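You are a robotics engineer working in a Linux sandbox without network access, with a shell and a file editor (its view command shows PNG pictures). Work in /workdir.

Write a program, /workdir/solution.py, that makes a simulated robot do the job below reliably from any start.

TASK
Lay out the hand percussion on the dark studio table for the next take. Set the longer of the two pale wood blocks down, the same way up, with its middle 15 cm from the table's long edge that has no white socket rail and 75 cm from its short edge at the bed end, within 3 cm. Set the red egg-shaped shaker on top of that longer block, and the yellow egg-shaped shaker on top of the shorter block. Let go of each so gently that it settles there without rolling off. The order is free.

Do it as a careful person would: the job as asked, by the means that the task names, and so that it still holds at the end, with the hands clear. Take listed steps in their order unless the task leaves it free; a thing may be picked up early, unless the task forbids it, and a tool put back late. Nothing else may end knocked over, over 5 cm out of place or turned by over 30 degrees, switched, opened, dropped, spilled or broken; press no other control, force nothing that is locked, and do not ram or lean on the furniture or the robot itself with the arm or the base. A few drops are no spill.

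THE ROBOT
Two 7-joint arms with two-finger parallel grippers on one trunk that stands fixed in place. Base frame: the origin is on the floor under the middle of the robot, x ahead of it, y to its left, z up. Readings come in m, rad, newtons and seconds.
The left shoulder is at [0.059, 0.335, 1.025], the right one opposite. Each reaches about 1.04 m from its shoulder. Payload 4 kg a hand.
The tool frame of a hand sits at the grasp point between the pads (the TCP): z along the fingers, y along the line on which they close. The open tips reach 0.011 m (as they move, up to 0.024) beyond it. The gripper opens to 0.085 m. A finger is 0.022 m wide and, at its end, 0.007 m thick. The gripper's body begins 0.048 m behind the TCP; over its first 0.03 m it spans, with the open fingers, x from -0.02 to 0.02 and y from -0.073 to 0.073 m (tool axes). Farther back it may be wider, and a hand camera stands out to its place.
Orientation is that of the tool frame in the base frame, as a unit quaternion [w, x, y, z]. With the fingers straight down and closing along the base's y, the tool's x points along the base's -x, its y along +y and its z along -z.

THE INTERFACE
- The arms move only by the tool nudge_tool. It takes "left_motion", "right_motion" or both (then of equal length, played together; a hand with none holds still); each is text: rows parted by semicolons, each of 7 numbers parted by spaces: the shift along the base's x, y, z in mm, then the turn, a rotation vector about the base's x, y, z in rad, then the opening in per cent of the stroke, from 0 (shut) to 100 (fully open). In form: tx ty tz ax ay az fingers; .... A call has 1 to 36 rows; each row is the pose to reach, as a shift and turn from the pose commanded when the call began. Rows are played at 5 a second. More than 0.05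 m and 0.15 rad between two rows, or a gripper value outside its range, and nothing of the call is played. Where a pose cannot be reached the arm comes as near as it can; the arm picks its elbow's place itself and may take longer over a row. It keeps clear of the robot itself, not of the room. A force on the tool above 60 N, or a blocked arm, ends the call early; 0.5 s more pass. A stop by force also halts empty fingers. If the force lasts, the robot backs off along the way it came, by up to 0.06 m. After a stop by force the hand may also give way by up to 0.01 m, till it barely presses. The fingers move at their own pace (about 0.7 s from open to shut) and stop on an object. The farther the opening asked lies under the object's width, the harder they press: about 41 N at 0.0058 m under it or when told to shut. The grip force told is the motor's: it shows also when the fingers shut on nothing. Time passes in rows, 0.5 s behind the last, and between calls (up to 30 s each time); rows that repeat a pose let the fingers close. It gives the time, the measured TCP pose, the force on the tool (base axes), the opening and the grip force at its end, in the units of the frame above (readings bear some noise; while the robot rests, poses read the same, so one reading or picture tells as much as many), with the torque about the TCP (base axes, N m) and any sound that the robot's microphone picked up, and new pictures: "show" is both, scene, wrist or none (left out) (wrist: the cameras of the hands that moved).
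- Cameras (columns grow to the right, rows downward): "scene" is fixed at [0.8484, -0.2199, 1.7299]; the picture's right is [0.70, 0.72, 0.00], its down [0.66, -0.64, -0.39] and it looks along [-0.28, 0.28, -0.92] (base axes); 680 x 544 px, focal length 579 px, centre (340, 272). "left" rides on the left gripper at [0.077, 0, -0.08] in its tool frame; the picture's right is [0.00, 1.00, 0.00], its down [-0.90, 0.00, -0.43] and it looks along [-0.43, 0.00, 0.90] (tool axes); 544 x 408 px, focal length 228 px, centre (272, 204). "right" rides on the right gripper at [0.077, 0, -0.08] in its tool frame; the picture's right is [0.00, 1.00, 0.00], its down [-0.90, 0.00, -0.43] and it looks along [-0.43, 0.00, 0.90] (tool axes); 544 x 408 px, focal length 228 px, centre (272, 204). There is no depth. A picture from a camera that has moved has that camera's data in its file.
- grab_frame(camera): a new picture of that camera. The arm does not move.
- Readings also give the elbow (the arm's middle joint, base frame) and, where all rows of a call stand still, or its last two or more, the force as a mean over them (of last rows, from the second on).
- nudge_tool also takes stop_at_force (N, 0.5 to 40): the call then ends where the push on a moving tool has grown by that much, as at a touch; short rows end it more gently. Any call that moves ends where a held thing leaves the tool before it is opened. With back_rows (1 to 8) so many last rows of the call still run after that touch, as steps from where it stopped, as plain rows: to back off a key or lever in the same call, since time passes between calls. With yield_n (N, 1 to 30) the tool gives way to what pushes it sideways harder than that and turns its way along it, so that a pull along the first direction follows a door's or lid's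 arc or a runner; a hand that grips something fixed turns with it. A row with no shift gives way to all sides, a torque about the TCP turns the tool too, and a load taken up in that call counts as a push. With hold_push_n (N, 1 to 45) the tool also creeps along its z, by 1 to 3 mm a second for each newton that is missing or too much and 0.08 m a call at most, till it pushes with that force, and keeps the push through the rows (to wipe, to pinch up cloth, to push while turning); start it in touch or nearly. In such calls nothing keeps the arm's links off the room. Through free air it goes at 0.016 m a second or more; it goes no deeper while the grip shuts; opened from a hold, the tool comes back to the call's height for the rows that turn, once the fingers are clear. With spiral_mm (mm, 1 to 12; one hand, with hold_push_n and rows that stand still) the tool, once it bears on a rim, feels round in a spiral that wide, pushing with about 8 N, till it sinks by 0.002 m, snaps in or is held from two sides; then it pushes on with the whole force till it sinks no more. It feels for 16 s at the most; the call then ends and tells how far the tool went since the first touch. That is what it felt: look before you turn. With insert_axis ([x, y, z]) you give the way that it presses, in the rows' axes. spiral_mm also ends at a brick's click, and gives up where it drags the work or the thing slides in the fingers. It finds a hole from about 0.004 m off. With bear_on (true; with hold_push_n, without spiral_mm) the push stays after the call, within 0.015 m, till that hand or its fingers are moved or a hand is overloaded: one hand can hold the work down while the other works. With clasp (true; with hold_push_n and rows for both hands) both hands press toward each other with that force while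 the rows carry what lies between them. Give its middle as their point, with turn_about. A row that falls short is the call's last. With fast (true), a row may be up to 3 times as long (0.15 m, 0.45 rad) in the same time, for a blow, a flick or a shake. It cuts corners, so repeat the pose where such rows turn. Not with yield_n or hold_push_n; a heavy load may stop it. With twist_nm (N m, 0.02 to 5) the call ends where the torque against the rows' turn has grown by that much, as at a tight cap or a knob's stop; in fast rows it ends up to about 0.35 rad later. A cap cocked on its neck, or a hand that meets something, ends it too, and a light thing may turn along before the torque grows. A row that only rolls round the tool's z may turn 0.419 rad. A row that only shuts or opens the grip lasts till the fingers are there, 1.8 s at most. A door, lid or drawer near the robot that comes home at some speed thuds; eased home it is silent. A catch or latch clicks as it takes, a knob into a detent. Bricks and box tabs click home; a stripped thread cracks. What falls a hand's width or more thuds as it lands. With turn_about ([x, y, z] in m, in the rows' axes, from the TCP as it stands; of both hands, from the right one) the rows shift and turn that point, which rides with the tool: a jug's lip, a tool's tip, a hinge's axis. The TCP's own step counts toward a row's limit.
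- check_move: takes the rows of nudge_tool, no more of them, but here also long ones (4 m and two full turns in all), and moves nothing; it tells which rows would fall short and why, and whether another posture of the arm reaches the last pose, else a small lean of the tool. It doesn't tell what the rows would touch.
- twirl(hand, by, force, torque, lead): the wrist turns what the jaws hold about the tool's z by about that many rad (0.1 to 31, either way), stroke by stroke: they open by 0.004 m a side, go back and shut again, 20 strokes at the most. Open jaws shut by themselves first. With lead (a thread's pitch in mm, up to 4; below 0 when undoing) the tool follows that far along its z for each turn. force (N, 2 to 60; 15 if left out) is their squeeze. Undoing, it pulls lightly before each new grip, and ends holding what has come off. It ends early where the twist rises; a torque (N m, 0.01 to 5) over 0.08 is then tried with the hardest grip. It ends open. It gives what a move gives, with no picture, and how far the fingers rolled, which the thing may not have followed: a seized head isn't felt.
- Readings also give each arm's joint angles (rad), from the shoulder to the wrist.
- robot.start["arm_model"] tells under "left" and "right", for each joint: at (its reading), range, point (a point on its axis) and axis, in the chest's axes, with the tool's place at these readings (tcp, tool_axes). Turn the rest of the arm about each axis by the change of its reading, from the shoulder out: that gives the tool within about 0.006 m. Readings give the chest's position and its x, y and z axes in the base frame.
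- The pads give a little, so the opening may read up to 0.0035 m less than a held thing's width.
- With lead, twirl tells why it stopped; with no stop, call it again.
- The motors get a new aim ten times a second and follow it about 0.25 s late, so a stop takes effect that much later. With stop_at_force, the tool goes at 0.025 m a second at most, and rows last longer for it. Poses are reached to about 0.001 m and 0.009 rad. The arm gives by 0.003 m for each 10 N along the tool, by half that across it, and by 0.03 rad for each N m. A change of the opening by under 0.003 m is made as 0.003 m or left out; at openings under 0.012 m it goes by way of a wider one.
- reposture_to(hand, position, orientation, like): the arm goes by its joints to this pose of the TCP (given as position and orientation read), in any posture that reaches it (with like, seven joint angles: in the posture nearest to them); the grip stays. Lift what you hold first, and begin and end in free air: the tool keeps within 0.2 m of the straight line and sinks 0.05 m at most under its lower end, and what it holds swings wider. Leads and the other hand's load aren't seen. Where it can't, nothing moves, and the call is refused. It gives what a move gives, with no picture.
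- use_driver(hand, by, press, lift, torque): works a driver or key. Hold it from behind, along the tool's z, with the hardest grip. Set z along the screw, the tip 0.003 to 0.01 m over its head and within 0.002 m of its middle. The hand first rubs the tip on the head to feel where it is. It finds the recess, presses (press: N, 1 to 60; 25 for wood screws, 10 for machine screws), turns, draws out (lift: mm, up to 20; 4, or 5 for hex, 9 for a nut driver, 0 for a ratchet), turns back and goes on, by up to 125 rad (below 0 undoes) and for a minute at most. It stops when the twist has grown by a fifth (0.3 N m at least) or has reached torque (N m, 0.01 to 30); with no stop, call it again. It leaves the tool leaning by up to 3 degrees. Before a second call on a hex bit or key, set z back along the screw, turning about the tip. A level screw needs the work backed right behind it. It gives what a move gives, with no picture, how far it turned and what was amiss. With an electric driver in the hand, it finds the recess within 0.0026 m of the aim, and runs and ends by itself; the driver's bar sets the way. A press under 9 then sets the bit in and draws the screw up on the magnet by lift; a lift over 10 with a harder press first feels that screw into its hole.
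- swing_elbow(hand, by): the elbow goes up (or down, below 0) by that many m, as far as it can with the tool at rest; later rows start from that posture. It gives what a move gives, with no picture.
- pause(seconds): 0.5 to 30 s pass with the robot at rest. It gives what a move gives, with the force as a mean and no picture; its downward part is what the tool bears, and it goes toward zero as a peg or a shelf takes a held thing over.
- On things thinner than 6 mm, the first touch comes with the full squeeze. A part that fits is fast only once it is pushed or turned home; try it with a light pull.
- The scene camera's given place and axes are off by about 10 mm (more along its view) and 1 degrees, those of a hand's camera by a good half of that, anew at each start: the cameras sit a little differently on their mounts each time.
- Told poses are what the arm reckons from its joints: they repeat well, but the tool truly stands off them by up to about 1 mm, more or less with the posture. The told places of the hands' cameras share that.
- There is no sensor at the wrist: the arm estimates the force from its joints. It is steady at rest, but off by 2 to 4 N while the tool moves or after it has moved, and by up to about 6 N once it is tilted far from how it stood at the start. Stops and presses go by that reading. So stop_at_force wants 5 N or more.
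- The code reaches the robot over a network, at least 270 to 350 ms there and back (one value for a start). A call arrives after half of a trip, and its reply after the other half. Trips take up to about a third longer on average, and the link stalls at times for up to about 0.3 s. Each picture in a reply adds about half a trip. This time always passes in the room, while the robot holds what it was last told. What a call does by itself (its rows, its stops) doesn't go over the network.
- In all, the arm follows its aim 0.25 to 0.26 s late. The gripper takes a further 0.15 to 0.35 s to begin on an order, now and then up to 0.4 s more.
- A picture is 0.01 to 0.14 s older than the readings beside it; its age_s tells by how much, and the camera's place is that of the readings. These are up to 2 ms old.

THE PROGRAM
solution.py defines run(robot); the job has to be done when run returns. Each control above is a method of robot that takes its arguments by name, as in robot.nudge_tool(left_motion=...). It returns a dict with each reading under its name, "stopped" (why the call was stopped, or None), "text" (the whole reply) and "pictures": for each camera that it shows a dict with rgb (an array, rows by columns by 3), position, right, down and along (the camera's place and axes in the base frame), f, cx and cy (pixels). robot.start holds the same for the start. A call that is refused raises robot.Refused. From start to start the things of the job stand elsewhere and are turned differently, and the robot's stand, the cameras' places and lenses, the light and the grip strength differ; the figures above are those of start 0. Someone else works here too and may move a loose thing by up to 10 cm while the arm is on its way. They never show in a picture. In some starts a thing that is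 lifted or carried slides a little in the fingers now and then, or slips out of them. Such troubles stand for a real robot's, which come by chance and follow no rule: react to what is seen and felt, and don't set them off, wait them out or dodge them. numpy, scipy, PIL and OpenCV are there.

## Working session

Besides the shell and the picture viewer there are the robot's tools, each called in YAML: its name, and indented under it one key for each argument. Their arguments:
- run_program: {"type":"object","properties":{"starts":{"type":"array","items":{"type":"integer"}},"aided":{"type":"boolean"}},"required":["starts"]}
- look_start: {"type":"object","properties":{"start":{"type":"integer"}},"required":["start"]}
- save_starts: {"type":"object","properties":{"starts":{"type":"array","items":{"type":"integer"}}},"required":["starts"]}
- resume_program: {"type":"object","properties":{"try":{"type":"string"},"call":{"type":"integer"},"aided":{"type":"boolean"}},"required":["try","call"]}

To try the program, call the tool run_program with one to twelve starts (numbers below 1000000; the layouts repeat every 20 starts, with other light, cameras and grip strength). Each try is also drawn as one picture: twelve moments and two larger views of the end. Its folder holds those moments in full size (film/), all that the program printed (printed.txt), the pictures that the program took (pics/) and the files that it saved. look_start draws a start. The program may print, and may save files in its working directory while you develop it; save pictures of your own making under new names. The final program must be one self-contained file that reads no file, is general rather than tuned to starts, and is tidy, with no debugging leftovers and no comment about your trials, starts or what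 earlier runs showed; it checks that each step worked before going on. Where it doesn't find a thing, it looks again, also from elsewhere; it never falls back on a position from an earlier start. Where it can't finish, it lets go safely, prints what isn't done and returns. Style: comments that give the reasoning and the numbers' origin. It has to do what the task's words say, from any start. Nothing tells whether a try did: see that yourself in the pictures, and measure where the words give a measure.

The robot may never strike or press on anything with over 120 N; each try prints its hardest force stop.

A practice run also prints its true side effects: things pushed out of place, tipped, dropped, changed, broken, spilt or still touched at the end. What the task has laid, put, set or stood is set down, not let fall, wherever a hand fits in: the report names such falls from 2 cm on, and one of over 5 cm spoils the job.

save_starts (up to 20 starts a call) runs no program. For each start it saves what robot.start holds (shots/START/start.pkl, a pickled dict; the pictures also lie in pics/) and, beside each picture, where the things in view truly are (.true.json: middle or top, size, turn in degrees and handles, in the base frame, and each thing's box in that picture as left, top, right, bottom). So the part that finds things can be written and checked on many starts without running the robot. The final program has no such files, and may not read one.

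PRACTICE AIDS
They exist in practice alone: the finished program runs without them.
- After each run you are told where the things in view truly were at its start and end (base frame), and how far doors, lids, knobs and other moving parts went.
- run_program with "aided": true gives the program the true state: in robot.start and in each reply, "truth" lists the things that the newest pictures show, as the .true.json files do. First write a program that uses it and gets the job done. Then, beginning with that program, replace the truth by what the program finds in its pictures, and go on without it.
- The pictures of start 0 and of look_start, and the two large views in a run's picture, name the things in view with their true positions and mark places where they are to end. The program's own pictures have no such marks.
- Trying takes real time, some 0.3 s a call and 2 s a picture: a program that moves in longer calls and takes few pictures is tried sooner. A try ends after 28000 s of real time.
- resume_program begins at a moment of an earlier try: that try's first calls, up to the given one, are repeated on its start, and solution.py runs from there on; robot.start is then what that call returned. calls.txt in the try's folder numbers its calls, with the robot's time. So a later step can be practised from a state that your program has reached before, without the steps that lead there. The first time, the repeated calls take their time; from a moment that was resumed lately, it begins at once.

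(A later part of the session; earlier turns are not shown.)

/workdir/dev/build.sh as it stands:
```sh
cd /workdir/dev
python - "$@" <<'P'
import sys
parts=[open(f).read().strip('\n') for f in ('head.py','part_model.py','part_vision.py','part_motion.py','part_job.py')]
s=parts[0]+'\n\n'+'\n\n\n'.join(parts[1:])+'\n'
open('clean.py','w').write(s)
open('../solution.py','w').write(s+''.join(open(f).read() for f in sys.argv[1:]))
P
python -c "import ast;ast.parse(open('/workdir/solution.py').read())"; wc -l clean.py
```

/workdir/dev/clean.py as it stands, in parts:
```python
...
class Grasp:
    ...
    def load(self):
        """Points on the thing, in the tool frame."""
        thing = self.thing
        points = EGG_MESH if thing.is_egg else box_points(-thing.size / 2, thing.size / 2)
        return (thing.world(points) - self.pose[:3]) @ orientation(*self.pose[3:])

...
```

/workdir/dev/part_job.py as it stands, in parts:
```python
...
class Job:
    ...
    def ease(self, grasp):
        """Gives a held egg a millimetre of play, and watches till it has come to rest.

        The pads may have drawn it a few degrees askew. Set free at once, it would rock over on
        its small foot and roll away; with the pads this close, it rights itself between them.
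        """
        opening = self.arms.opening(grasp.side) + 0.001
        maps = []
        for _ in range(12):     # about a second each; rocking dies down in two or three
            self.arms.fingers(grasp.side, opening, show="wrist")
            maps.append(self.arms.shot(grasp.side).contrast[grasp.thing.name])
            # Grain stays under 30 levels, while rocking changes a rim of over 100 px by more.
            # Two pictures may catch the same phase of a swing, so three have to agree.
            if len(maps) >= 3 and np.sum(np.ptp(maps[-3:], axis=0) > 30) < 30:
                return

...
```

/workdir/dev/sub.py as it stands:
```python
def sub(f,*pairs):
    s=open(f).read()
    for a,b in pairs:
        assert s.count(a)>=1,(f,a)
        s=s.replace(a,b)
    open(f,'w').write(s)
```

run_program:
  starts: [420,421,422,423,424,425,426,427,428,429,430,431]

```text
start 420: the program ran to its end; ended at 206 s after 85 calls; force stops 0; side effects: none; picture: runs/051_start420/film.png
truly, at the start (base frame, m): wood block middle [0.697, -0.288, 0.746], turned 20.0 degrees; studio table front top [0.73, 0.01, 0.725], turned 0.0 degrees; egg shaker middle [0.692, -0.166, 0.752], turned -46.0 degrees; egg shaker middle [0.853, 0.191, 0.752], turned 40.0 degrees; wood block middle [0.73, 0.411, 0.746], turned 25.0 degrees; egg shaker middle [0.67, 0.13, 0.752], turned 0.0 degrees
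truly, at the end (base frame, m): wood block middle [0.75, 0.018, 0.746], turned 20.0 degrees; studio table front top [0.73, 0.01, 0.725], turned 0.0 degrees; egg shaker middle [0.75, 0.019, 0.795], turned -45.0 degrees; egg shaker middle [0.73, 0.41, 0.795], turned 40.0 degrees; wood block middle [0.73, 0.411, 0.746], turned 25.0 degrees; egg shaker middle [0.67, 0.13, 0.752], turned 0.0 degrees; rechargeable battery middle [0.897, -0.429, 0.735], turned -90.0 degrees; cassette middle [0.915, 0.39, 0.731], turned -86.0 degrees; rechargeable battery middle [0.925, -0.429, 0.735], turned -90.0 degrees; purple instrument cable plug middle [0.941, -0.335, 0.731], turned -91.0 degrees; drum machine step eight button middle [0.923, 0.512, 0.768], slid to -0.0 (shut 0.0, open 0.003); red patch cable plug middle [0.929, 0.236, 0.729], turned -91.0 degrees; purple instrument cable plug middle [0.941, -0.265, 0.731], turned 91.0 degrees; parts tray middle [0.925, -0.46, 0.734], turned -90.0 degrees; drum machine step seven button middle [0.923, 0.54, 0.768], slid to -0.0 (shut 0.0, open 0.003); nine volt battery middle [0.925, -0.495, 0.737], turned 0.0 degrees
truly, parts that move: drum machine step eight button slides from 0 (shut) to 3 (open) mm: -0 at the start, -0 to -0 on the way, -0 at the end; drum machine step seven button slides from 0 (shut) to 3 (open) mm: -0 at the start, -0 to -0 on the way, -0 at the end; drum machine step six button slides from 0 (shut) to 3 (open) mm: -0 at the start, -0 to -0 on the way, -0 at the end; drum machine fill button slides from 0 (shut) to 3 (open) mm: -0 at the start, -0 to -0 on the way, -0 at the end; practice pad power button slides from 0 (shut) to 3 (open) mm: -0 at the start, -0 to -0 on the way, -0 at the end; drum machine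 step one button slides from 0 (shut) to 3 (open) mm: -0 at the start, -0 to -0 on the way, -0 at the end; drum machine step two button slides from 0 (shut) to 3 (open) mm: -0 at the start, -0 to -0 on the way, -0 at the end; drum machine step three button slides from 0 (shut) to 3 (open) mm: -0 at the start, -0 to -0 on the way, -0 at the end
done: the yellow egg is on the short block
done: the long block is at its place
done: the red egg is on the long block
t 205.3 calls 86 cpu 10

start 421: the program ran to its end; ended at 209 s after 84 calls; force stops 0; side effects: none; picture: runs/051_start421/film.png
truly, at the start (base frame, m): wood block middle [0.748, -0.313, 0.746], turned 20.0 degrees; studio table front top [0.73, 0.06, 0.725], turned 0.0 degrees; egg shaker middle [0.831, -0.146, 0.752], turned 135.0 degrees; egg shaker middle [0.836, 0.33, 0.752], turned 179.0 degrees; wood block middle [0.699, 0.371, 0.746], turned 124.0 degrees; egg shaker middle [0.67, 0.18, 0.752], turned 0.0 degrees
truly, at the end (base frame, m): wood block middle [0.749, 0.071, 0.746], turned 20.0 degrees; studio table front top [0.73, 0.06, 0.725], turned 0.0 degrees; egg shaker middle [0.749, 0.07, 0.795], turned 164.0 degrees; egg shaker middle [0.7, 0.372, 0.795], turned 179.0 degrees; wood block middle [0.699, 0.371, 0.746], turned 124.0 degrees; egg shaker middle [0.67, 0.18, 0.752], turned 0.0 degrees; rechargeable battery middle [0.897, -0.379, 0.735], turned -90.0 degrees; rechargeable battery middle [0.925, -0.379, 0.735], turned -90.0 degrees; red patch cable plug middle [0.929, 0.286, 0.729], turned -91.0 degrees; cassette middle [0.915, 0.44, 0.731], turned -86.0 degrees; parts tray middle [0.925, -0.41, 0.734], turned -90.0 degrees; nine volt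 battery middle [0.925, -0.445, 0.737], turned 0.0 degrees; purple instrument cable plug middle [0.941, -0.285, 0.731], turned -91.0 degrees; red patch cable plug middle [0.929, 0.234, 0.729], turned 90.0 degrees; alkaline battery middle [0.953, -0.379, 0.735], turned -90.0 degrees; purple instrument cable plug middle [0.941, -0.215, 0.731], turned 91.0 degrees
truly, parts that move: drum machine step eight button slides from 0 (shut) to 3 (open) mm: -0 at the start, -0 to -0 on the way, -0 at the end; drum machine step seven button slides from 0 (shut) to 3 (open) mm: -0 at the start, -0 to -0 on the way, -0 at the end; drum machine step three button slides from 0 (shut) to 3 (open) mm: -0 at the start, -0 to -0 on the way, -0 at the end; drum machine step four button slides from 0 (shut) to 3 (open) mm: -0 at the start, -0 to -0 on the way, -0 at the end; drum machine step two button slides from 0 (shut) to 3 (open) mm: -0 at the start, -0 to -0 on the way, -0 at the end; drum machine step five button slides from 0 (shut) to 3 (open) mm: -0 at the start, -0 to -0 on the way, -0 at the end; drum machine step one button slides from 0 (shut) to 3 (open) mm: -0 at the start, -0 to -0 on the way, -0 at the end; drum machine step six button slides from 0 (shut) to 3 (open) mm: -0 at the start, -0 to -0 on the way, -0 at the end
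done: the yellow egg is on the short block
done: the long block is at its place
done: the red egg is on the long block
t 209.0 calls 85 cpu 12

start 422: the program ran to its end; ended at 216 s after 84 calls; force stops 0; side effects: none; picture: runs/051_start422/film.png
truly, at the start (base frame, m): wood block middle [0.737, -0.196, 0.746], turned 20.0 degrees; studio table front top [0.73, 0.06, 0.725], turned 0.0 degrees; egg shaker middle [0.805, -0.093, 0.752], turned 138.0 degrees; egg shaker middle [0.806, 0.243, 0.752], turned -58.0 degrees; wood block middle [0.653, 0.376, 0.746], turned -96.0 degrees; egg shaker middle [0.67, 0.18, 0.752], turned 0.0 degrees
truly, at the end (base frame, m): wood block middle [0.752, 0.068, 0.746], turned 20.0 degrees; studio table front top [0.73, 0.06, 0.725], turned 0.0 degrees; egg shaker middle [0.752, 0.069, 0.795], turned 159.0 degrees; egg shaker middle [0.654, 0.375, 0.795], turned -78.0 degrees; wood block middle [0.653, 0.376, 0.746], turned -96.0 degrees; egg shaker middle [0.67, 0.18, 0.752], turned 0.0 degrees; rechargeable battery middle [0.897, -0.379, 0.735], turned -90.0 degrees; rechargeable battery middle [0.925, -0.379, 0.735], turned -90.0 degrees; red patch cable plug middle [0.929, 0.286, 0.729], turned -91.0 degrees; parts tray middle [0.925, -0.41, 0.734], turned -90.0 degrees; cassette middle [0.915, 0.44, 0.731], turned -86.0 degrees; nine volt battery middle [0.925, -0.445, 0.737], turned 0.0 degrees; purple instrument cable plug middle [0.941, -0.285, 0.731], turned -91.0 degrees; red patch cable plug middle [0.929, 0.234, 0.729], turned 90.0 degrees; alkaline battery middle [0.953, -0.379, 0.735], turned -90.0 degrees; purple instrument cable plug middle [0.941, -0.215, 0.731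], turned 91.0 degrees
truly, parts that move: drum machine step eight button slides from 0 (shut) to 3 (open) mm: -0 at the start, -0 to -0 on the way, -0 at the end; drum machine step three button slides from 0 (shut) to 3 (open) mm: -0 at the start, -0 to -0 on the way, -0 at the end; drum machine step four button slides from 0 (shut) to 3 (open) mm: -0 at the start, -0 to -0 on the way, -0 at the end; drum machine step two button slides from 0 (shut) to 3 (open) mm: -0 at the start, -0 to -0 on the way, -0 at the end; drum machine step five button slides from 0 (shut) to 3 (open) mm: -0 at the start, -0 to -0 on the way, -0 at the end; drum machine step one button slides from 0 (shut) to 3 (open) mm: -0 at the start, -0 to -0 on the way, -0 at the end; practice pad power button slides from 0 (shut) to 3 (open) mm: -0 at the start, -0 to -0 on the way, -0 at the end; drum machine step six button slides from 0 (shut) to 3 (open) mm: -0 at the start, -0 to -0 on the way, -0 at the end
done: the yellow egg is on the short block
done: the long block is at its place
done: the red egg is on the long block
t 216.3 calls 85 cpu 10

start 423: the program ran to its end; ended at 208 s after 84 calls; force stops 0; side effects: none; picture: runs/051_start423/film.png
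truly, at the start (base frame, m): wood block middle [0.762, -0.239, 0.746], turned 20.0 degrees; studio table front top [0.78, 0.01, 0.725], turned 0.0 degrees; egg shaker middle [0.705, -0.129, 0.752], turned 160.0 degrees; egg shaker middle [0.888, 0.145, 0.752], turned -84.0 degrees; wood block middle [0.862, 0.385, 0.746], turned -110.0 degrees; egg shaker middle [0.72, 0.13, 0.752], turned 0.0 degrees
truly, at the end (base frame, m): wood block middle [0.801, 0.016, 0.746], turned 20.0 degrees; studio table front top [0.78, 0.01, 0.725], turned 0.0 degrees; egg shaker middle [0.799, 0.017, 0.795], turned -180.0 degrees; egg shaker middle [0.862, 0.386, 0.795], turned -84.0 degrees; wood block middle [0.862, 0.385, 0.746], turned -110.0 degrees; egg shaker middle [0.72, 0.13, 0.752], turned 0.0 degrees; rechargeable battery middle [0.947, -0.429, 0.735], turned -90.0 degrees; cassette middle [0.965, 0.39, 0.731], turned -86.0 degrees; rechargeable battery middle [0.975, -0.429, 0.735], turned -90.0 degrees; purple instrument cable plug middle [0.991, -0.335, 0.731], turned -91.0 degrees; drum machine step eight button middle [0.973, 0.512, 0.768], slid to -0.0 (shut 0.0, open 0.003)
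truly, parts that move: drum machine step eight button slides from 0 (shut) to 3 (open) mm: -0 at the start, -0 to -0 on the way, -0 at the end; drum machine step seven button slides from 0 (shut) to 3 (open) mm: -0 at the start, -0 to -0 on the way, -0 at the end; drum machine step six button slides from 0 (shut) to 3 (open) mm: -0 at the start, -0 to -0 on the way, -0 at the end; drum machine fill button slides from 0 (shut) to 3 (open) mm: -0 at the start, -0 to -0 on the way, -0 at the end; drum machine step five button slides from 0 (shut) to 3 (open) mm: -0 at the start, -0 to -0 on the way, -0 at the end; practice pad power button slides from 0 (shut) to 3 (open) mm: -0 at the start, -0 to -0 on the way, -0 at the end; drum machine step one button slides from 0 (shut) to 3 (open) mm: -0 at the start, -0 to -0 on the way, -0 at the end; drum machine step two button slides from 0 (shut) to 3 (open) mm: -0 at the start, -0 to -0 on the way, -0 at the end
done: the yellow egg is on the short block
done: the long block is at its place
done: the red egg is on the long block
t 207.9 calls 85 cpu 8

start 424: the program ran to its end; ended at 260 s after 107 calls; force stops 0; side effects: none; picture: runs/051_start424/film.png
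truly, at the start (base frame, m): wood block middle [0.629, -0.284, 0.746], turned 20.0 degrees; studio table front top [0.68, 0.06, 0.725], turned 0.0 degrees; egg shaker middle [0.68, -0.134, 0.752], turned -138.0 degrees; egg shaker middle [0.782, 0.227, 0.752], turned 176.0 degrees; wood block middle [0.729, 0.338, 0.746], turned -82.0 degrees; egg shaker middle [0.62, 0.18, 0.752], turned 0.0 degrees; rechargeable battery middle [0.847, -0.379, 0.735], turned -90.0 degrees
truly, at the end (base frame, m): wood block middle [0.7, 0.07, 0.746], turned 18.0 degrees; studio table front top [0.68, 0.06, 0.725], turned 0.0 degrees; egg shaker middle [0.699, 0.069, 0.795], turned -138.0 degrees; egg shaker middle [0.728, 0.338, 0.795], turned 176.0 degrees; wood block middle [0.729, 0.338, 0.746], turned -82.0 degrees; egg shaker middle [0.62, 0.18, 0.752], turned 0.0 degrees; rechargeable battery middle [0.847, -0.379, 0.735], turned -90.0 degrees; rechargeable battery middle [0.875, -0.379, 0.735], turned -90.0 degrees; red patch cable plug middle [0.879, 0.286, 0.729], turned -91.0 degrees; parts tray middle [0.875, -0.41, 0.734], turned -90.0 degrees; cassette middle [0.865, 0.44, 0.731], turned -86.0 degrees; purple instrument cable plug middle [0.891, -0.285, 0.731], turned -91.0 degrees; nine volt battery middle [0.875, -0.445, 0.737], turned 0.0 degrees; red patch cable plug middle [0.879, 0.234, 0.729], turned 90.0 degrees; alkaline battery middle [0.903, -0.379, 0.735], turned -90.0 degrees; purple instrument cable plug middle [0.891, -0.215, 0.731], turned 91.0 degrees
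truly, parts that move: drum machine step eight button slides from 0 (shut) to 3 (open) mm: -0 at the start, -0 to -0 on the way, -0 at the end; drum machine step seven button slides from 0 (shut) to 3 (open) mm: -0 at the start, -0 to -0 on the way, -0 at the end; drum machine step six button slides from 0 (shut) to 3 (open) mm: -0 at the start, -0 to -0 on the way, -0 at the end; drum machine fill button slides from 0 (shut) to 3 (open) mm: -0 at the start, -0 to -0 on the way, -0 at the end; drum machine clear button slides from 0 (shut) to 3 (open) mm: -0 at the start, -0 to -0 on the way, -0 at the end; drum machine step three button slides from 0 (shut) to 3 (open) mm: -0 at the start, -0 to -0 on the way, -0 at the end; drum machine step four button slides from 0 (shut) to 3 (open) mm: -0 at the start, -0 to -0 on the way, -0 at the end; drum machine step two button slides from 0 (shut) to 3 (open) mm: -0 at the start, -0 to -0 on the way, -0 at the end
the long block has moved
done: the yellow egg is on the short block
done: the long block is at its place
done: the red egg is on the long block
t 259.5 calls 108 cpu 11

start 425: the program ran to its end; ended at 205 s after 84 calls; force stops 0; side effects: none; picture: runs/051_start425/film.png
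truly, at the start (base frame, m): wood block middle [0.761, -0.389, 0.746], turned 20.0 degrees; studio table front top [0.78, 0.01, 0.725], turned 0.0 degrees; egg shaker middle [0.898, -0.141, 0.752], turned -70.0 degrees; egg shaker middle [0.671, 0.222, 0.752], turned 47.0 degrees; wood block middle [0.836, 0.224, 0.746], turned 70.0 degrees; egg shaker middle [0.72, 0.13, 0.752], turned 0.0 degrees
truly, at the end (base frame, m): wood block middle [0.799, 0.019, 0.746], turned 20.0 degrees; studio table front top [0.78, 0.01, 0.725], turned 0.0 degrees; egg shaker middle [0.8, 0.021, 0.795], turned -50.0 degrees; egg shaker middle [0.835, 0.224, 0.795], turned 45.0 degrees; wood block middle [0.836, 0.224, 0.746], turned 70.0 degrees; egg shaker middle [0.72, 0.13, 0.752], turned 0.0 degrees; rechargeable battery middle [0.947, -0.429, 0.735], turned -90.0 degrees; cassette middle [0.965, 0.39, 0.731], turned -86.0 degrees; rechargeable battery middle [0.975, -0.429, 0.735], turned -90.0 degrees; purple instrument cable plug middle [0.991, -0.335, 0.731], turned -91.0 degrees
truly, parts that move: drum machine step eight button slides from 0 (shut) to 3 (open) mm: -0 at the start, -0 to -0 on the way, -0 at the end; practice pad power button slides from 0 (shut) to 3 (open) mm: -0 at the start, -0 to -0 on the way, -0 at the end; drum machine step one button slides from 0 (shut) to 3 (open) mm: -0 at the start, -0 to -0 on the way, -0 at the end; drum machine step two button slides from 0 (shut) to 3 (open) mm: -0 at the start, -0 to -0 on the way, -0 at the end; drum machine step three button slides from 0 (shut) to 3 (open) mm: -0 at the start, -0 to -0 on the way, -0 at the end; drum machine step four button slides from 0 (shut) to 3 (open) mm: -0 at the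 start, -0 to -0 on the way, -0 at the end; drum machine step five button slides from 0 (shut) to 3 (open) mm: -0 at the start, -0 to -0 on the way, -0 at the end; drum machine step six button slides from 0 (shut) to 3 (open) mm: -0 at the start, -0 to -0 on the way, -0 at the end
done: the yellow egg is on the short block
done: the long block is at its place
done: the red egg is on the long block
t 204.4 calls 85 cpu 9

start 426: the program ran to its end; ended at 254 s after 107 calls; force stops 0; side effects: none; picture: runs/051_start426/film.png
truly, at the start (base frame, m): wood block middle [0.696, -0.202, 0.746], turned 20.0 degrees; studio table front top [0.73, 0.06, 0.725], turned 0.0 degrees; egg shaker middle [0.814, -0.07, 0.752], turned 104.0 degrees; egg shaker middle [0.79, 0.281, 0.752], turned -79.0 degrees; wood block middle [0.643, 0.395, 0.746], turned 76.0 degrees; egg shaker middle [0.67, 0.18, 0.752], turned 0.0 degrees
truly, at the end (base frame, m): wood block middle [0.75, 0.068, 0.746], turned 21.0 degrees; studio table front top [0.73, 0.06, 0.725], turned 0.0 degrees; egg shaker middle [0.75, 0.067, 0.795], turned 120.0 degrees; egg shaker middle [0.642, 0.395, 0.795], turned -79.0 degrees; wood block middle [0.643, 0.395, 0.746], turned 76.0 degrees; egg shaker middle [0.67, 0.18, 0.752], turned 0.0 degrees; rechargeable battery middle [0.897, -0.379, 0.735], turned -90.0 degrees; rechargeable battery middle [0.925, -0.379, 0.735], turned -90.0 degrees; red patch cable plug middle [0.929, 0.286, 0.729], turned -91.0 degrees; cassette middle [0.915, 0.44, 0.731], turned -86.0 degrees; parts tray middle [0.925, -0.41, 0.734], turned -90.0 degrees; nine volt battery middle [0.925, -0.445, 0.737], turned 0.0 degrees; purple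 instrument cable plug middle [0.941, -0.285, 0.731], turned -91.0 degrees; red patch cable plug middle [0.929, 0.234, 0.729], turned 90.0 degrees; alkaline battery middle [0.953, -0.379, 0.735], turned -90.0 degrees; purple instrument cable plug middle [0.941, -0.215, 0.731], turned 91.0 degrees
truly, parts that move: drum machine step three button slides from 0 (shut) to 3 (open) mm: -0 at the start, -0 to -0 on the way, -0 at the end; drum machine step four button slides from 0 (shut) to 3 (open) mm: -0 at the start, -0 to -0 on the way, -0 at the end; drum machine step two button slides from 0 (shut) to 3 (open) mm: -0 at the start, -0 to -0 on the way, -0 at the end; drum machine step five button slides from 0 (shut) to 3 (open) mm: -0 at the start, -0 to -0 on the way, -0 at the end; drum machine step one button slides from 0 (shut) to 3 (open) mm: -0 at the start, -0 to -0 on the way, -0 at the end; practice pad power button slides from 0 (shut) to 3 (open) mm: -0 at the start, -0 to -0 on the way, -0 at the end; drum machine step six button slides from 0 (shut) to 3 (open) mm: -0 at the start, -0 to -0 on the way, -0 at the end; drum machine step seven button slides from 0 (shut) to 3 (open) mm: -0 at the start, -0 to -0 on the way, -0 at the end
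the long block has moved
done: the yellow egg is on the short block
done: the long block is at its place
done: the red egg is on the long block
t 253.8 calls 108 cpu 11

start 427: the program ran to its end; ended at 242 s after 98 calls; force stops 0; side effects: none; picture: runs/051_start427/film.png
truly, at the start (base frame, m): wood block middle [0.717, -0.397, 0.746], turned 20.0 degrees; studio table front top [0.78, 0.01, 0.725], turned 0.0 degrees; egg shaker middle [0.743, -0.277, 0.752], turned 136.0 degrees; egg shaker middle [0.805, 0.202, 0.752], turned -179.0 degrees; wood block middle [0.715, 0.28, 0.746], turned 108.0 degrees; egg shaker middle [0.72, 0.13, 0.752], turned 0.0 degrees
truly, at the end (base frame, m): wood block middle [0.801, 0.018, 0.746], turned 20.0 degrees; studio table front top [0.78, 0.01, 0.725], turned 0.0 degrees; egg shaker middle [0.8, 0.016, 0.795], turned 155.0 degrees; egg shaker middle [0.714, 0.28, 0.795], turned -178.0 degrees; wood block middle [0.715, 0.28, 0.746], turned 108.0 degrees; egg shaker middle [0.72, 0.13, 0.752], turned 0.0 degrees; rechargeable battery middle [0.947, -0.429, 0.735], turned -90.0 degrees; cassette middle [0.965, 0.39, 0.731], turned -86.0 degrees; rechargeable battery middle [0.975, -0.429, 0.735], turned -90.0 degrees; purple instrument cable plug middle [0.991, -0.335, 0.731], turned -91.0 degrees
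truly, parts that move: drum machine step eight button slides from 0 (shut) to 3 (open) mm: -0 at the start, -0 to -0 on the way, -0 at the end; drum machine step seven button slides from 0 (shut) to 3 (open) mm: -0 at the start, -0 to -0 on the way, -0 at the end; practice pad power button slides from 0 (shut) to 3 (open) mm: -0 at the start, -0 to -0 on the way, -0 at the end; drum machine step one button slides from 0 (shut) to 3 (open) mm: -0 at the start, -0 to -0 on the way, -0 at the end; drum machine step two button slides from 0 (shut) to 3 (open) mm: -0 at the start, -0 to -0 on the way, -0 at the end; drum machine step three button slides from 0 (shut) to 3 (open) mm: -0 at the start, -0 to -0 on the way, -0 at the end; drum machine step four button slides from 0 (shut) to 3 (open) mm: -0 at the start, -0 to -0 on the way, -0 at the end; drum machine step five button slides from 0 (shut) to 3 (open) mm: -0 at the start, -0 to -0 on the way, -0 at the end
   STOP 140.6 ['transfer', 'bring', 'carry'] stopped in row 18 (right hand): the held thing left the tool; the commanded pose is now the measured one
the long block is not in the fingers
done: the yellow egg is on the short block
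done: the long block is at its place
done: the red egg is on the long block
t 242.0 calls 99 cpu 16

start 428: the program ran to its end; ended at 232 s after 99 calls; force stops 0; side effects: none; picture: runs/051_start428/film.png
truly, at the start (base frame, m): wood block middle [0.722, -0.392, 0.746], turned 20.0 degrees; studio table front top [0.73, 0.01, 0.725], turned 0.0 degrees; egg shaker middle [0.744, -0.195, 0.752], turned 116.0 degrees; egg shaker middle [0.828, 0.21, 0.752], turned -107.0 degrees; wood block middle [0.696, 0.295, 0.746], turned 75.0 degrees; egg shaker middle [0.67, 0.13, 0.752], turned 0.0 degrees
truly, at the end (base frame, m): wood block middle [0.75, 0.02, 0.746], turned 21.0 degrees; studio table front top [0.73, 0.01, 0.725], turned 0.0 degrees; egg shaker middle [0.751, 0.021, 0.795], turned 124.0 degrees; egg shaker middle [0.696, 0.295, 0.795], turned -117.0 degrees; wood block middle [0.696, 0.295, 0.746], turned 75.0 degrees; egg shaker middle [0.67, 0.13, 0.752], turned 0.0 degrees; rechargeable battery middle [0.897, -0.429, 0.735], turned -90.0 degrees; cassette middle [0.915, 0.39, 0.731], turned -86.0 degrees; rechargeable battery middle [0.925, -0.429, 0.735], turned -90.0 degrees; purple instrument cable plug middle [0.941, -0.335, 0.731], turned -91.0 degrees; red patch cable plug middle [0.929, 0.236, 0.729], turned -91.0 degrees; purple instrument cable plug middle [0.941, -0.265, 0.731], turned 91.0 degrees; parts tray middle [0.925, -0.46, 0.734], turned -90.0 degrees; nine volt battery middle [0.925, -0.495, 0.737], turned 0.0 degrees; green patch cable plug middle [0.929, -0.187, 0.729], turned -91.0 degrees; alkaline battery middle [0.953, -0.429, 0.735], turned -90.0 degrees
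truly, parts that move: drum machine step eight button slides from 0 (shut) to 3 (open) mm: -0 at the start, -0 to -0 on the way, -0 at the end; drum machine step seven button slides from 0 (shut) to 3 (open) mm: -0 at the start, -0 to -0 on the way, -0 at the end; practice pad power button slides from 0 (shut) to 3 (open) mm: -0 at the start, -0 to -0 on the way, -0 at the end; drum machine step one button slides from 0 (shut) to 3 (open) mm: -0 at the start, -0 to -0 on the way, -0 at the end; drum machine step two button slides from 0 (shut) to 3 (open) mm: -0 at the start, -0 to -0 on the way, -0 at the end; drum machine step three button slides from 0 (shut) to 3 (open) mm: -0 at the start, -0 to -0 on the way, -0 at the end; drum machine step four button slides from 0 (shut) to 3 (open) mm: -0 at the start, -0 to -0 on the way, -0 at the end; drum machine step five button slides from 0 (shut) to 3 (open) mm: -0 at the start, -0 to -0 on the way, -0 at the end
   STOP 132.4 ['transfer', 'bring', 'carry'] stopped in row 6 (right hand): the held thing left the tool; the commanded pose is now the measured one
the long block is not in the fingers
done: the yellow egg is on the short block
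done: the long block is at its place
done: the red egg is on the long block
t 232.0 calls 100 cpu 11

start 429: the program ran to its end; ended at 202 s after 84 calls; force stops 0; side effects: none; picture: runs/051_start429/film.png
truly, at the start (base frame, m): wood block middle [0.701, -0.285, 0.746], turned 20.0 degrees; studio table front top [0.73, 0.01, 0.725], turned 0.0 degrees; egg shaker middle [0.815, -0.169, 0.752], turned 49.0 degrees; egg shaker middle [0.804, 0.407, 0.752], turned 16.0 degrees; wood block middle [0.685, 0.384, 0.746], turned -40.0 degrees; egg shaker middle [0.67, 0.13, 0.752], turned 0.0 degrees
truly, at the end (base frame, m): wood block middle [0.75, 0.018, 0.746], turned 20.0 degrees; studio table front top [0.73, 0.01, 0.725], turned 0.0 degrees; egg shaker middle [0.751, 0.019, 0.795], turned 50.0 degrees; egg shaker middle [0.686, 0.383, 0.795], turned 26.0 degrees; wood block middle [0.685, 0.384, 0.746], turned -40.0 degrees; egg shaker middle [0.67, 0.13, 0.752], turned 0.0 degrees; rechargeable battery middle [0.897, -0.429, 0.735], turned -90.0 degrees; cassette middle [0.915, 0.39, 0.731], turned -86.0 degrees; rechargeable battery middle [0.925, -0.429, 0.735], turned -90.0 degrees; purple instrument cable plug middle [0.941, -0.335, 0.731], turned -91.0 degrees; red patch cable plug middle [0.929, 0.236, 0.729], turned -91.0 degrees; purple instrument cable plug middle [0.941, -0.265, 0.731], turned 91.0 degrees; parts tray middle [0.925, -0.46, 0.734], turned -90.0 degrees; nine volt battery middle [0.925, -0.495, 0.737], turned 0.0 degrees; green patch cable plug middle [0.929, -0.187, 0.729], turned -91.0 degrees; alkaline battery middle [0.953, -0.429, 0.735], turned -90.0 degrees
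truly, parts that move: drum machine step eight button slides from 0 (shut) to 3 (open) mm: -0 at the start, -0 to -0 on the way, -0 at the end; drum machine step seven button slides from 0 (shut) to 3 (open) mm: -0 at the start, -0 to -0 on the way, -0 at the end; drum machine step six button slides from 0 (shut) to 3 (open) mm: -0 at the start, -0 to -0 on the way, -0 at the end; practice pad power button slides from 0 (shut) to 3 (open) mm: -0 at the start, -0 to -0 on the way, -0 at the end; drum machine step one button slides from 0 (shut) to 3 (open) mm: -0 at the start, -0 to -0 on the way, -0 at the end; drum machine step two button slides from 0 (shut) to 3 (open) mm: -0 at the start, -0 to -0 on the way, -0 at the end; drum machine step three button slides from 0 (shut) to 3 (open) mm: -0 at the start, -0 to -0 on the way, -0 at the end; drum machine step four button slides from 0 (shut) to 3 (open) mm: -0 at the start, -0 to -0 on the way, -0 at the end
done: the yellow egg is on the short block
done: the long block is at its place
done: the red egg is on the long block
t 201.4 calls 85 cpu 9

start 430: the program ran to its end; ended at 165 s after 67 calls; force stops 0; side effects: none; picture: runs/051_start430/film.png
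truly, at the start (base frame, m): wood block middle [0.838, -0.22, 0.746], turned 20.0 degrees; studio table front top [0.78, -0.04, 0.725], turned 0.0 degrees; egg shaker middle [0.672, -0.208, 0.752], turned -28.0 degrees; egg shaker middle [0.825, 0.156, 0.752], turned 109.0 degrees; wood block middle [0.829, 0.484, 0.746], turned 91.0 degrees; egg shaker middle [0.72, 0.08, 0.752], turned 0.0 degrees
truly, at the end (base frame, m): wood block middle [0.8, -0.03, 0.746], turned 20.0 degrees; studio table front top [0.78, -0.04, 0.725], turned 0.0 degrees; egg shaker middle [0.799, -0.03, 0.795], turned 2.0 degrees; egg shaker middle [0.828, 0.483, 0.795], turned 108.0 degrees; wood block middle [0.829, 0.484, 0.746], turned 91.0 degrees; egg shaker middle [0.72, 0.08, 0.752], turned 0.0 degrees; cassette middle [0.965, 0.34, 0.731], turned -86.0 degrees; drum machine step eight button middle [0.973, 0.462, 0.768], slid to -0.0 (shut 0.0, open 0.003); rechargeable battery middle [0.947, -0.479, 0.735], turned -90.0 degrees; drum machine step seven button middle [0.973, 0.49, 0.768], slid to -0.0 (shut 0.0, open 0.003); purple instrument cable plug middle [0.991, -0.315, 0.731], turned 91.0 degrees
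truly, parts that move: drum machine step eight button slides from 0 (shut) to 3 (open) mm: -0 at the start, -0 to -0 on the way, -0 at the end; drum machine step seven button slides from 0 (shut) to 3 (open) mm: -0 at the start, -0 to -0 on the way, -0 at the end; drum machine step six button slides from 0 (shut) to 3 (open) mm: -0 at the start, -0 to -0 on the way, -0 at the end; drum machine step five button slides from 0 (shut) to 3 (open) mm: -0 at the start, -0 to -0 on the way, -0 at the end; drum machine fill button slides from 0 (shut) to 3 (open) mm: -0 at the start, -0 to -0 on the way, -0 at the end; drum machine step four button slides from 0 (shut) to 3 (open) mm: -0 at the start, -0 to -0 on the way, -0 at the end; practice pad power button slides from 0 (shut) to 3 (open) mm: -0 at the start, -0 to -0 on the way, -0 at the end; drum machine step one button slides from 0 (shut) to 3 (open) mm: -0 at the start, -0 to -0 on the way, -0 at the end
done: the yellow egg is on the short block
done: the long block is at its place
done: the red egg is on the long block
t 164.6 calls 68 cpu 10

start 431: the program ran to its end; ended at 204 s after 84 calls; force stops 0; side effects: none; picture: runs/051_start431/film.png
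truly, at the start (base frame, m): wood block middle [0.757, -0.275, 0.746], turned 20.0 degrees; studio table front top [0.73, 0.01, 0.725], turned 0.0 degrees; egg shaker middle [0.724, -0.164, 0.752], turned 45.0 degrees; egg shaker middle [0.742, 0.218, 0.752], turned -116.0 degrees; wood block middle [0.784, 0.392, 0.746], turned -88.0 degrees; egg shaker middle [0.67, 0.13, 0.752], turned 0.0 degrees; rechargeable battery middle [0.897, -0.429, 0.735], turned -90.0 degrees
truly, at the end (base frame, m): wood block middle [0.751, 0.019, 0.746], turned 20.0 degrees; studio table front top [0.73, 0.01, 0.725], turned 0.0 degrees; egg shaker middle [0.752, 0.02, 0.795], turned 55.0 degrees; egg shaker middle [0.785, 0.392, 0.795], turned -117.0 degrees; wood block middle [0.784, 0.392, 0.746], turned -87.0 degrees; egg shaker middle [0.67, 0.13, 0.752], turned 0.0 degrees; rechargeable battery middle [0.897, -0.429, 0.735], turned -90.0 degrees; cassette middle [0.915, 0.39, 0.731], turned -86.0 degrees; rechargeable battery middle [0.925, -0.429, 0.735], turned -90.0 degrees; purple instrument cable plug middle [0.941, -0.335, 0.731], turned -91.0 degrees; drum machine step eight button middle [0.923, 0.512, 0.768], slid to -0.0 (shut 0.0, open 0.003); purple instrument cable plug middle [0.941, -0.265, 0.731], turned 91.0 degrees; red patch cable plug middle [0.929, 0.236, 0.729], turned -91.0 degrees; parts tray middle [0.925, -0.46, 0.734], turned -90.0 degrees; drum machine step seven button middle [0.923, 0.54, 0.768], slid to -0.0 (shut 0.0, open 0.003); nine volt battery middle [0.925, -0.495, 0.737], turned 0.0 degrees
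truly, parts that move: drum machine step eight button slides from 0 (shut) to 3 (open) mm: -0 at the start, -0 to -0 on the way, -0 at the end; drum machine step seven button slides from 0 (shut) to 3 (open) mm: -0 at the start, -0 to -0 on the way, -0 at the end; drum machine step six button slides from 0 (shut) to 3 (open) mm: -0 at the start, -0 to -0 on the way, -0 at the end; practice pad power button slides from 0 (shut) to 3 (open) mm: -0 at the start, -0 to -0 on the way, -0 at the end; drum machine step one button slides from 0 (shut) to 3 (open) mm: -0 at the start, -0 to -0 on the way, -0 at the end; drum machine step two button slides from 0 (shut) to 3 (open) mm: -0 at the start, -0 to -0 on the way, -0 at the end; drum machine step three button slides from 0 (shut) to 3 (open) mm: -0 at the start, -0 to -0 on the way, -0 at the end; drum machine step four button slides from 0 (shut) to 3 (open) mm: -0 at the start, -0 to -0 on the way, -0 at the end
done: the yellow egg is on the short block
done: the long block is at its place
done: the red egg is on the long block
t 204.3 calls 85 cpu 7
```

```bash
cd /workdir/dev; cp clean.py v051.py; python - <<'E'
import pickle, glob, cv2, numpy as np
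for d in sorted(glob.glob('../runs/051_*')):
    log = pickle.load(open(d+'/log.pkl','rb'))
    groups = []; prev = None
    for i,(tag,k,r) in enumerate(log):
        if 'ease' in tag:
            if prev != i-1: groups.append([log[i-1]])
            groups[-1].append((tag,k,r)); prev = i
    out = []
    for g, name in zip(groups, ('y','r')):
        side = 'left' if 'left_motion' in g[1][1] else 'right'
        maps = []
        for _,_,r in g[1:]:
            rgb = cv2.GaussianBlur(cv2.imdecode(r['pictures'][side]['png'], 1).astype(np.float32),(0,0),0.7)
            R,G,B = cv2.split(rgb)
            maps.append(np.minimum(R,G)-B if name=='y' else R-np.maximum(G,B))
        p = np.ptp(maps[-3:],axis=0)
        out.append('%s n%d %.1f>%.1f F%.0f>%.0f px>30:%d >20:%d' % (name, len(g)-1, 1000*g[0][2][side+'_opening'], 1000*g[1][2][side+'_opening'], g[0][2][side+'_grasp_force'], g[1][2][side+'_grasp_force'], (p>30).sum(), (p>20).sum()))
    print(d[-3:], *out, sep=' | ')
E
```

```text
420 | y n3 41.7>43.3 F19>0 px>30:0 >20:2759 | r n3 41.3>42.9 F16>0 px>30:0 >20:0
421 | y n3 41.7>43.2 F18>0 px>30:0 >20:2 | r n3 40.8>42.3 F17>0 px>30:0 >20:1716
422 | y n3 41.7>43.1 F20>0 px>30:0 >20:1 | r n3 41.7>43.1 F20>0 px>30:0 >20:0
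423 | y n3 40.0>40.7 F16>0 px>30:0 >20:1 | r n3 41.4>43.3 F17>0 px>30:4 >20:433
424 | y n3 41.2>42.0 F18>0 px>30:0 >20:0 | r n3 41.6>43.3 F21>0 px>30:0 >20:103
425 | y n3 39.2>40.9 F18>0 px>30:0 >20:0 | r n3 40.9>42.3 F19>0 px>30:0 >20:4201
426 | y n3 41.3>42.2 F17>0 px>30:0 >20:2 | r n3 40.6>41.3 F18>0 px>30:0 >20:22
427 | y n3 40.8>42.4 F23>0 px>30:0 >20:0 | r n3 41.6>43.2 F19>0 px>30:0 >20:197
428 | y n3 41.7>42.8 F17>0 px>30:0 >20:0 | r n3 40.0>41.2 F19>0 px>30:0 >20:0
429 | y n3 41.6>42.8 F18>0 px>30:0 >20:0 | r n3 41.6>43.2 F17>0 px>30:0 >20:0
430 | y n3 40.1>41.5 F18>0 px>30:0 >20:0 | r n3 41.3>42.7 F19>0 px>30:0 >20:18
431 | y n3 40.0>41.2 F21>0 px>30:0 >20:0 | r n3 41.2>42.3 F22>0 px>30:0 >20:0
```

View /workdir/runs/051_start427/film.png

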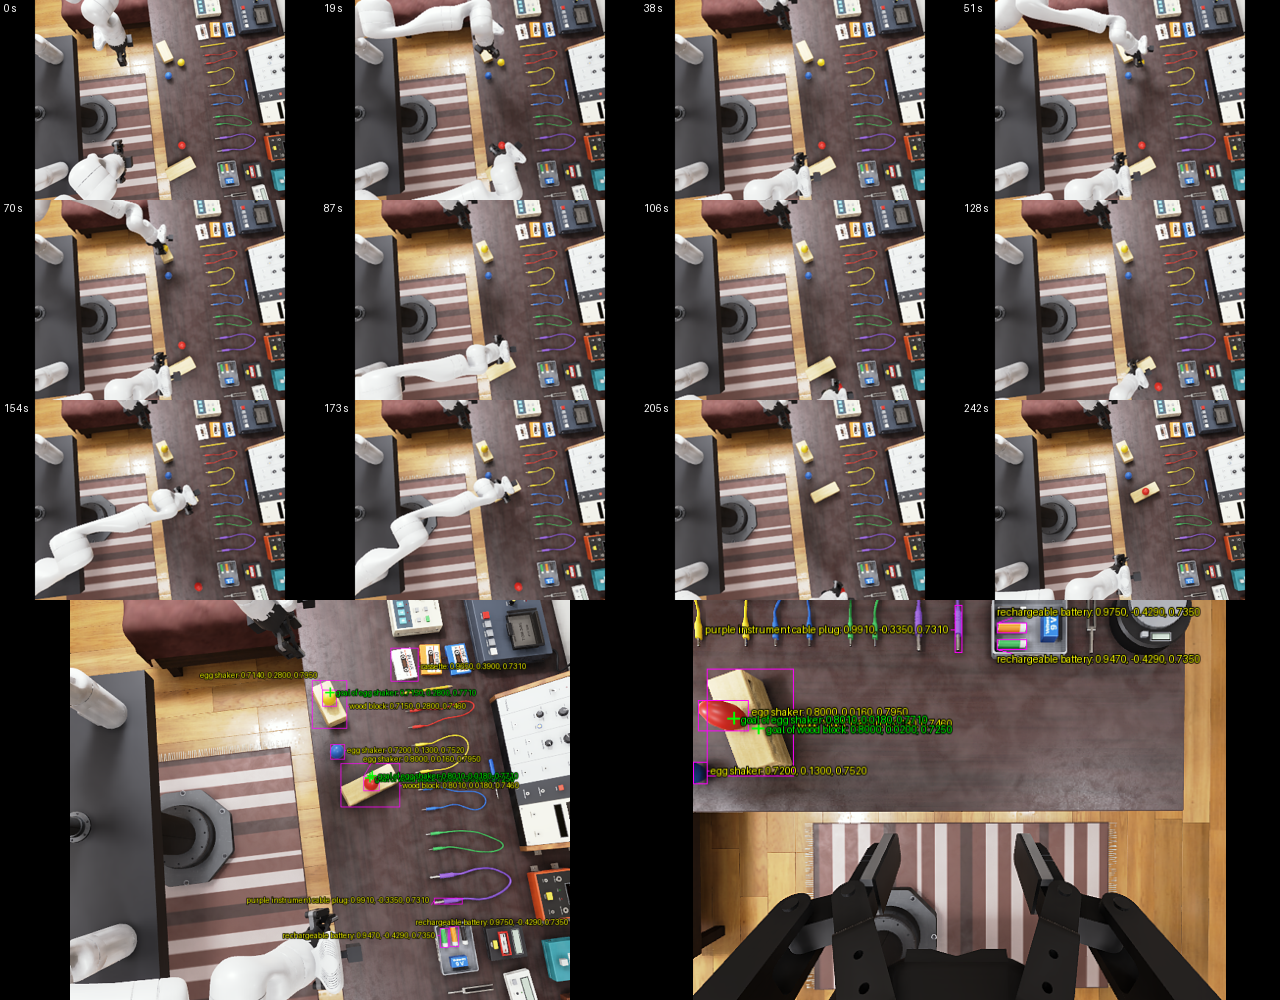

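```bash
cd /workdir/dev; python - <<'E'
from sub import sub
sub('part_job.py',
('''            # Grain stays under 30 levels, while rocking changes a rim of over 100 px by more.
            # Two pictures may catch the same phase of a swing, so three have to agree.
''','''            # Grain and flicker stay under 30 levels; rocking changes over 100 px of rim by more.
            # Two pictures may catch the same phase of a swing, so three have to agree.
'''))
E
bash build.sh; cmp clean.py ../solution.py && echo same; awk 'length>100' clean.py; grep -nE "open\(|pickle|truth|start[0-9]|TODO|debug" ../solution.py; python -m pyflakes ../solution.py 2>&1 | head; cp clean.py v052.py
```

```text
1320 clean.py
same
python3.13: No module named pyflakes
```

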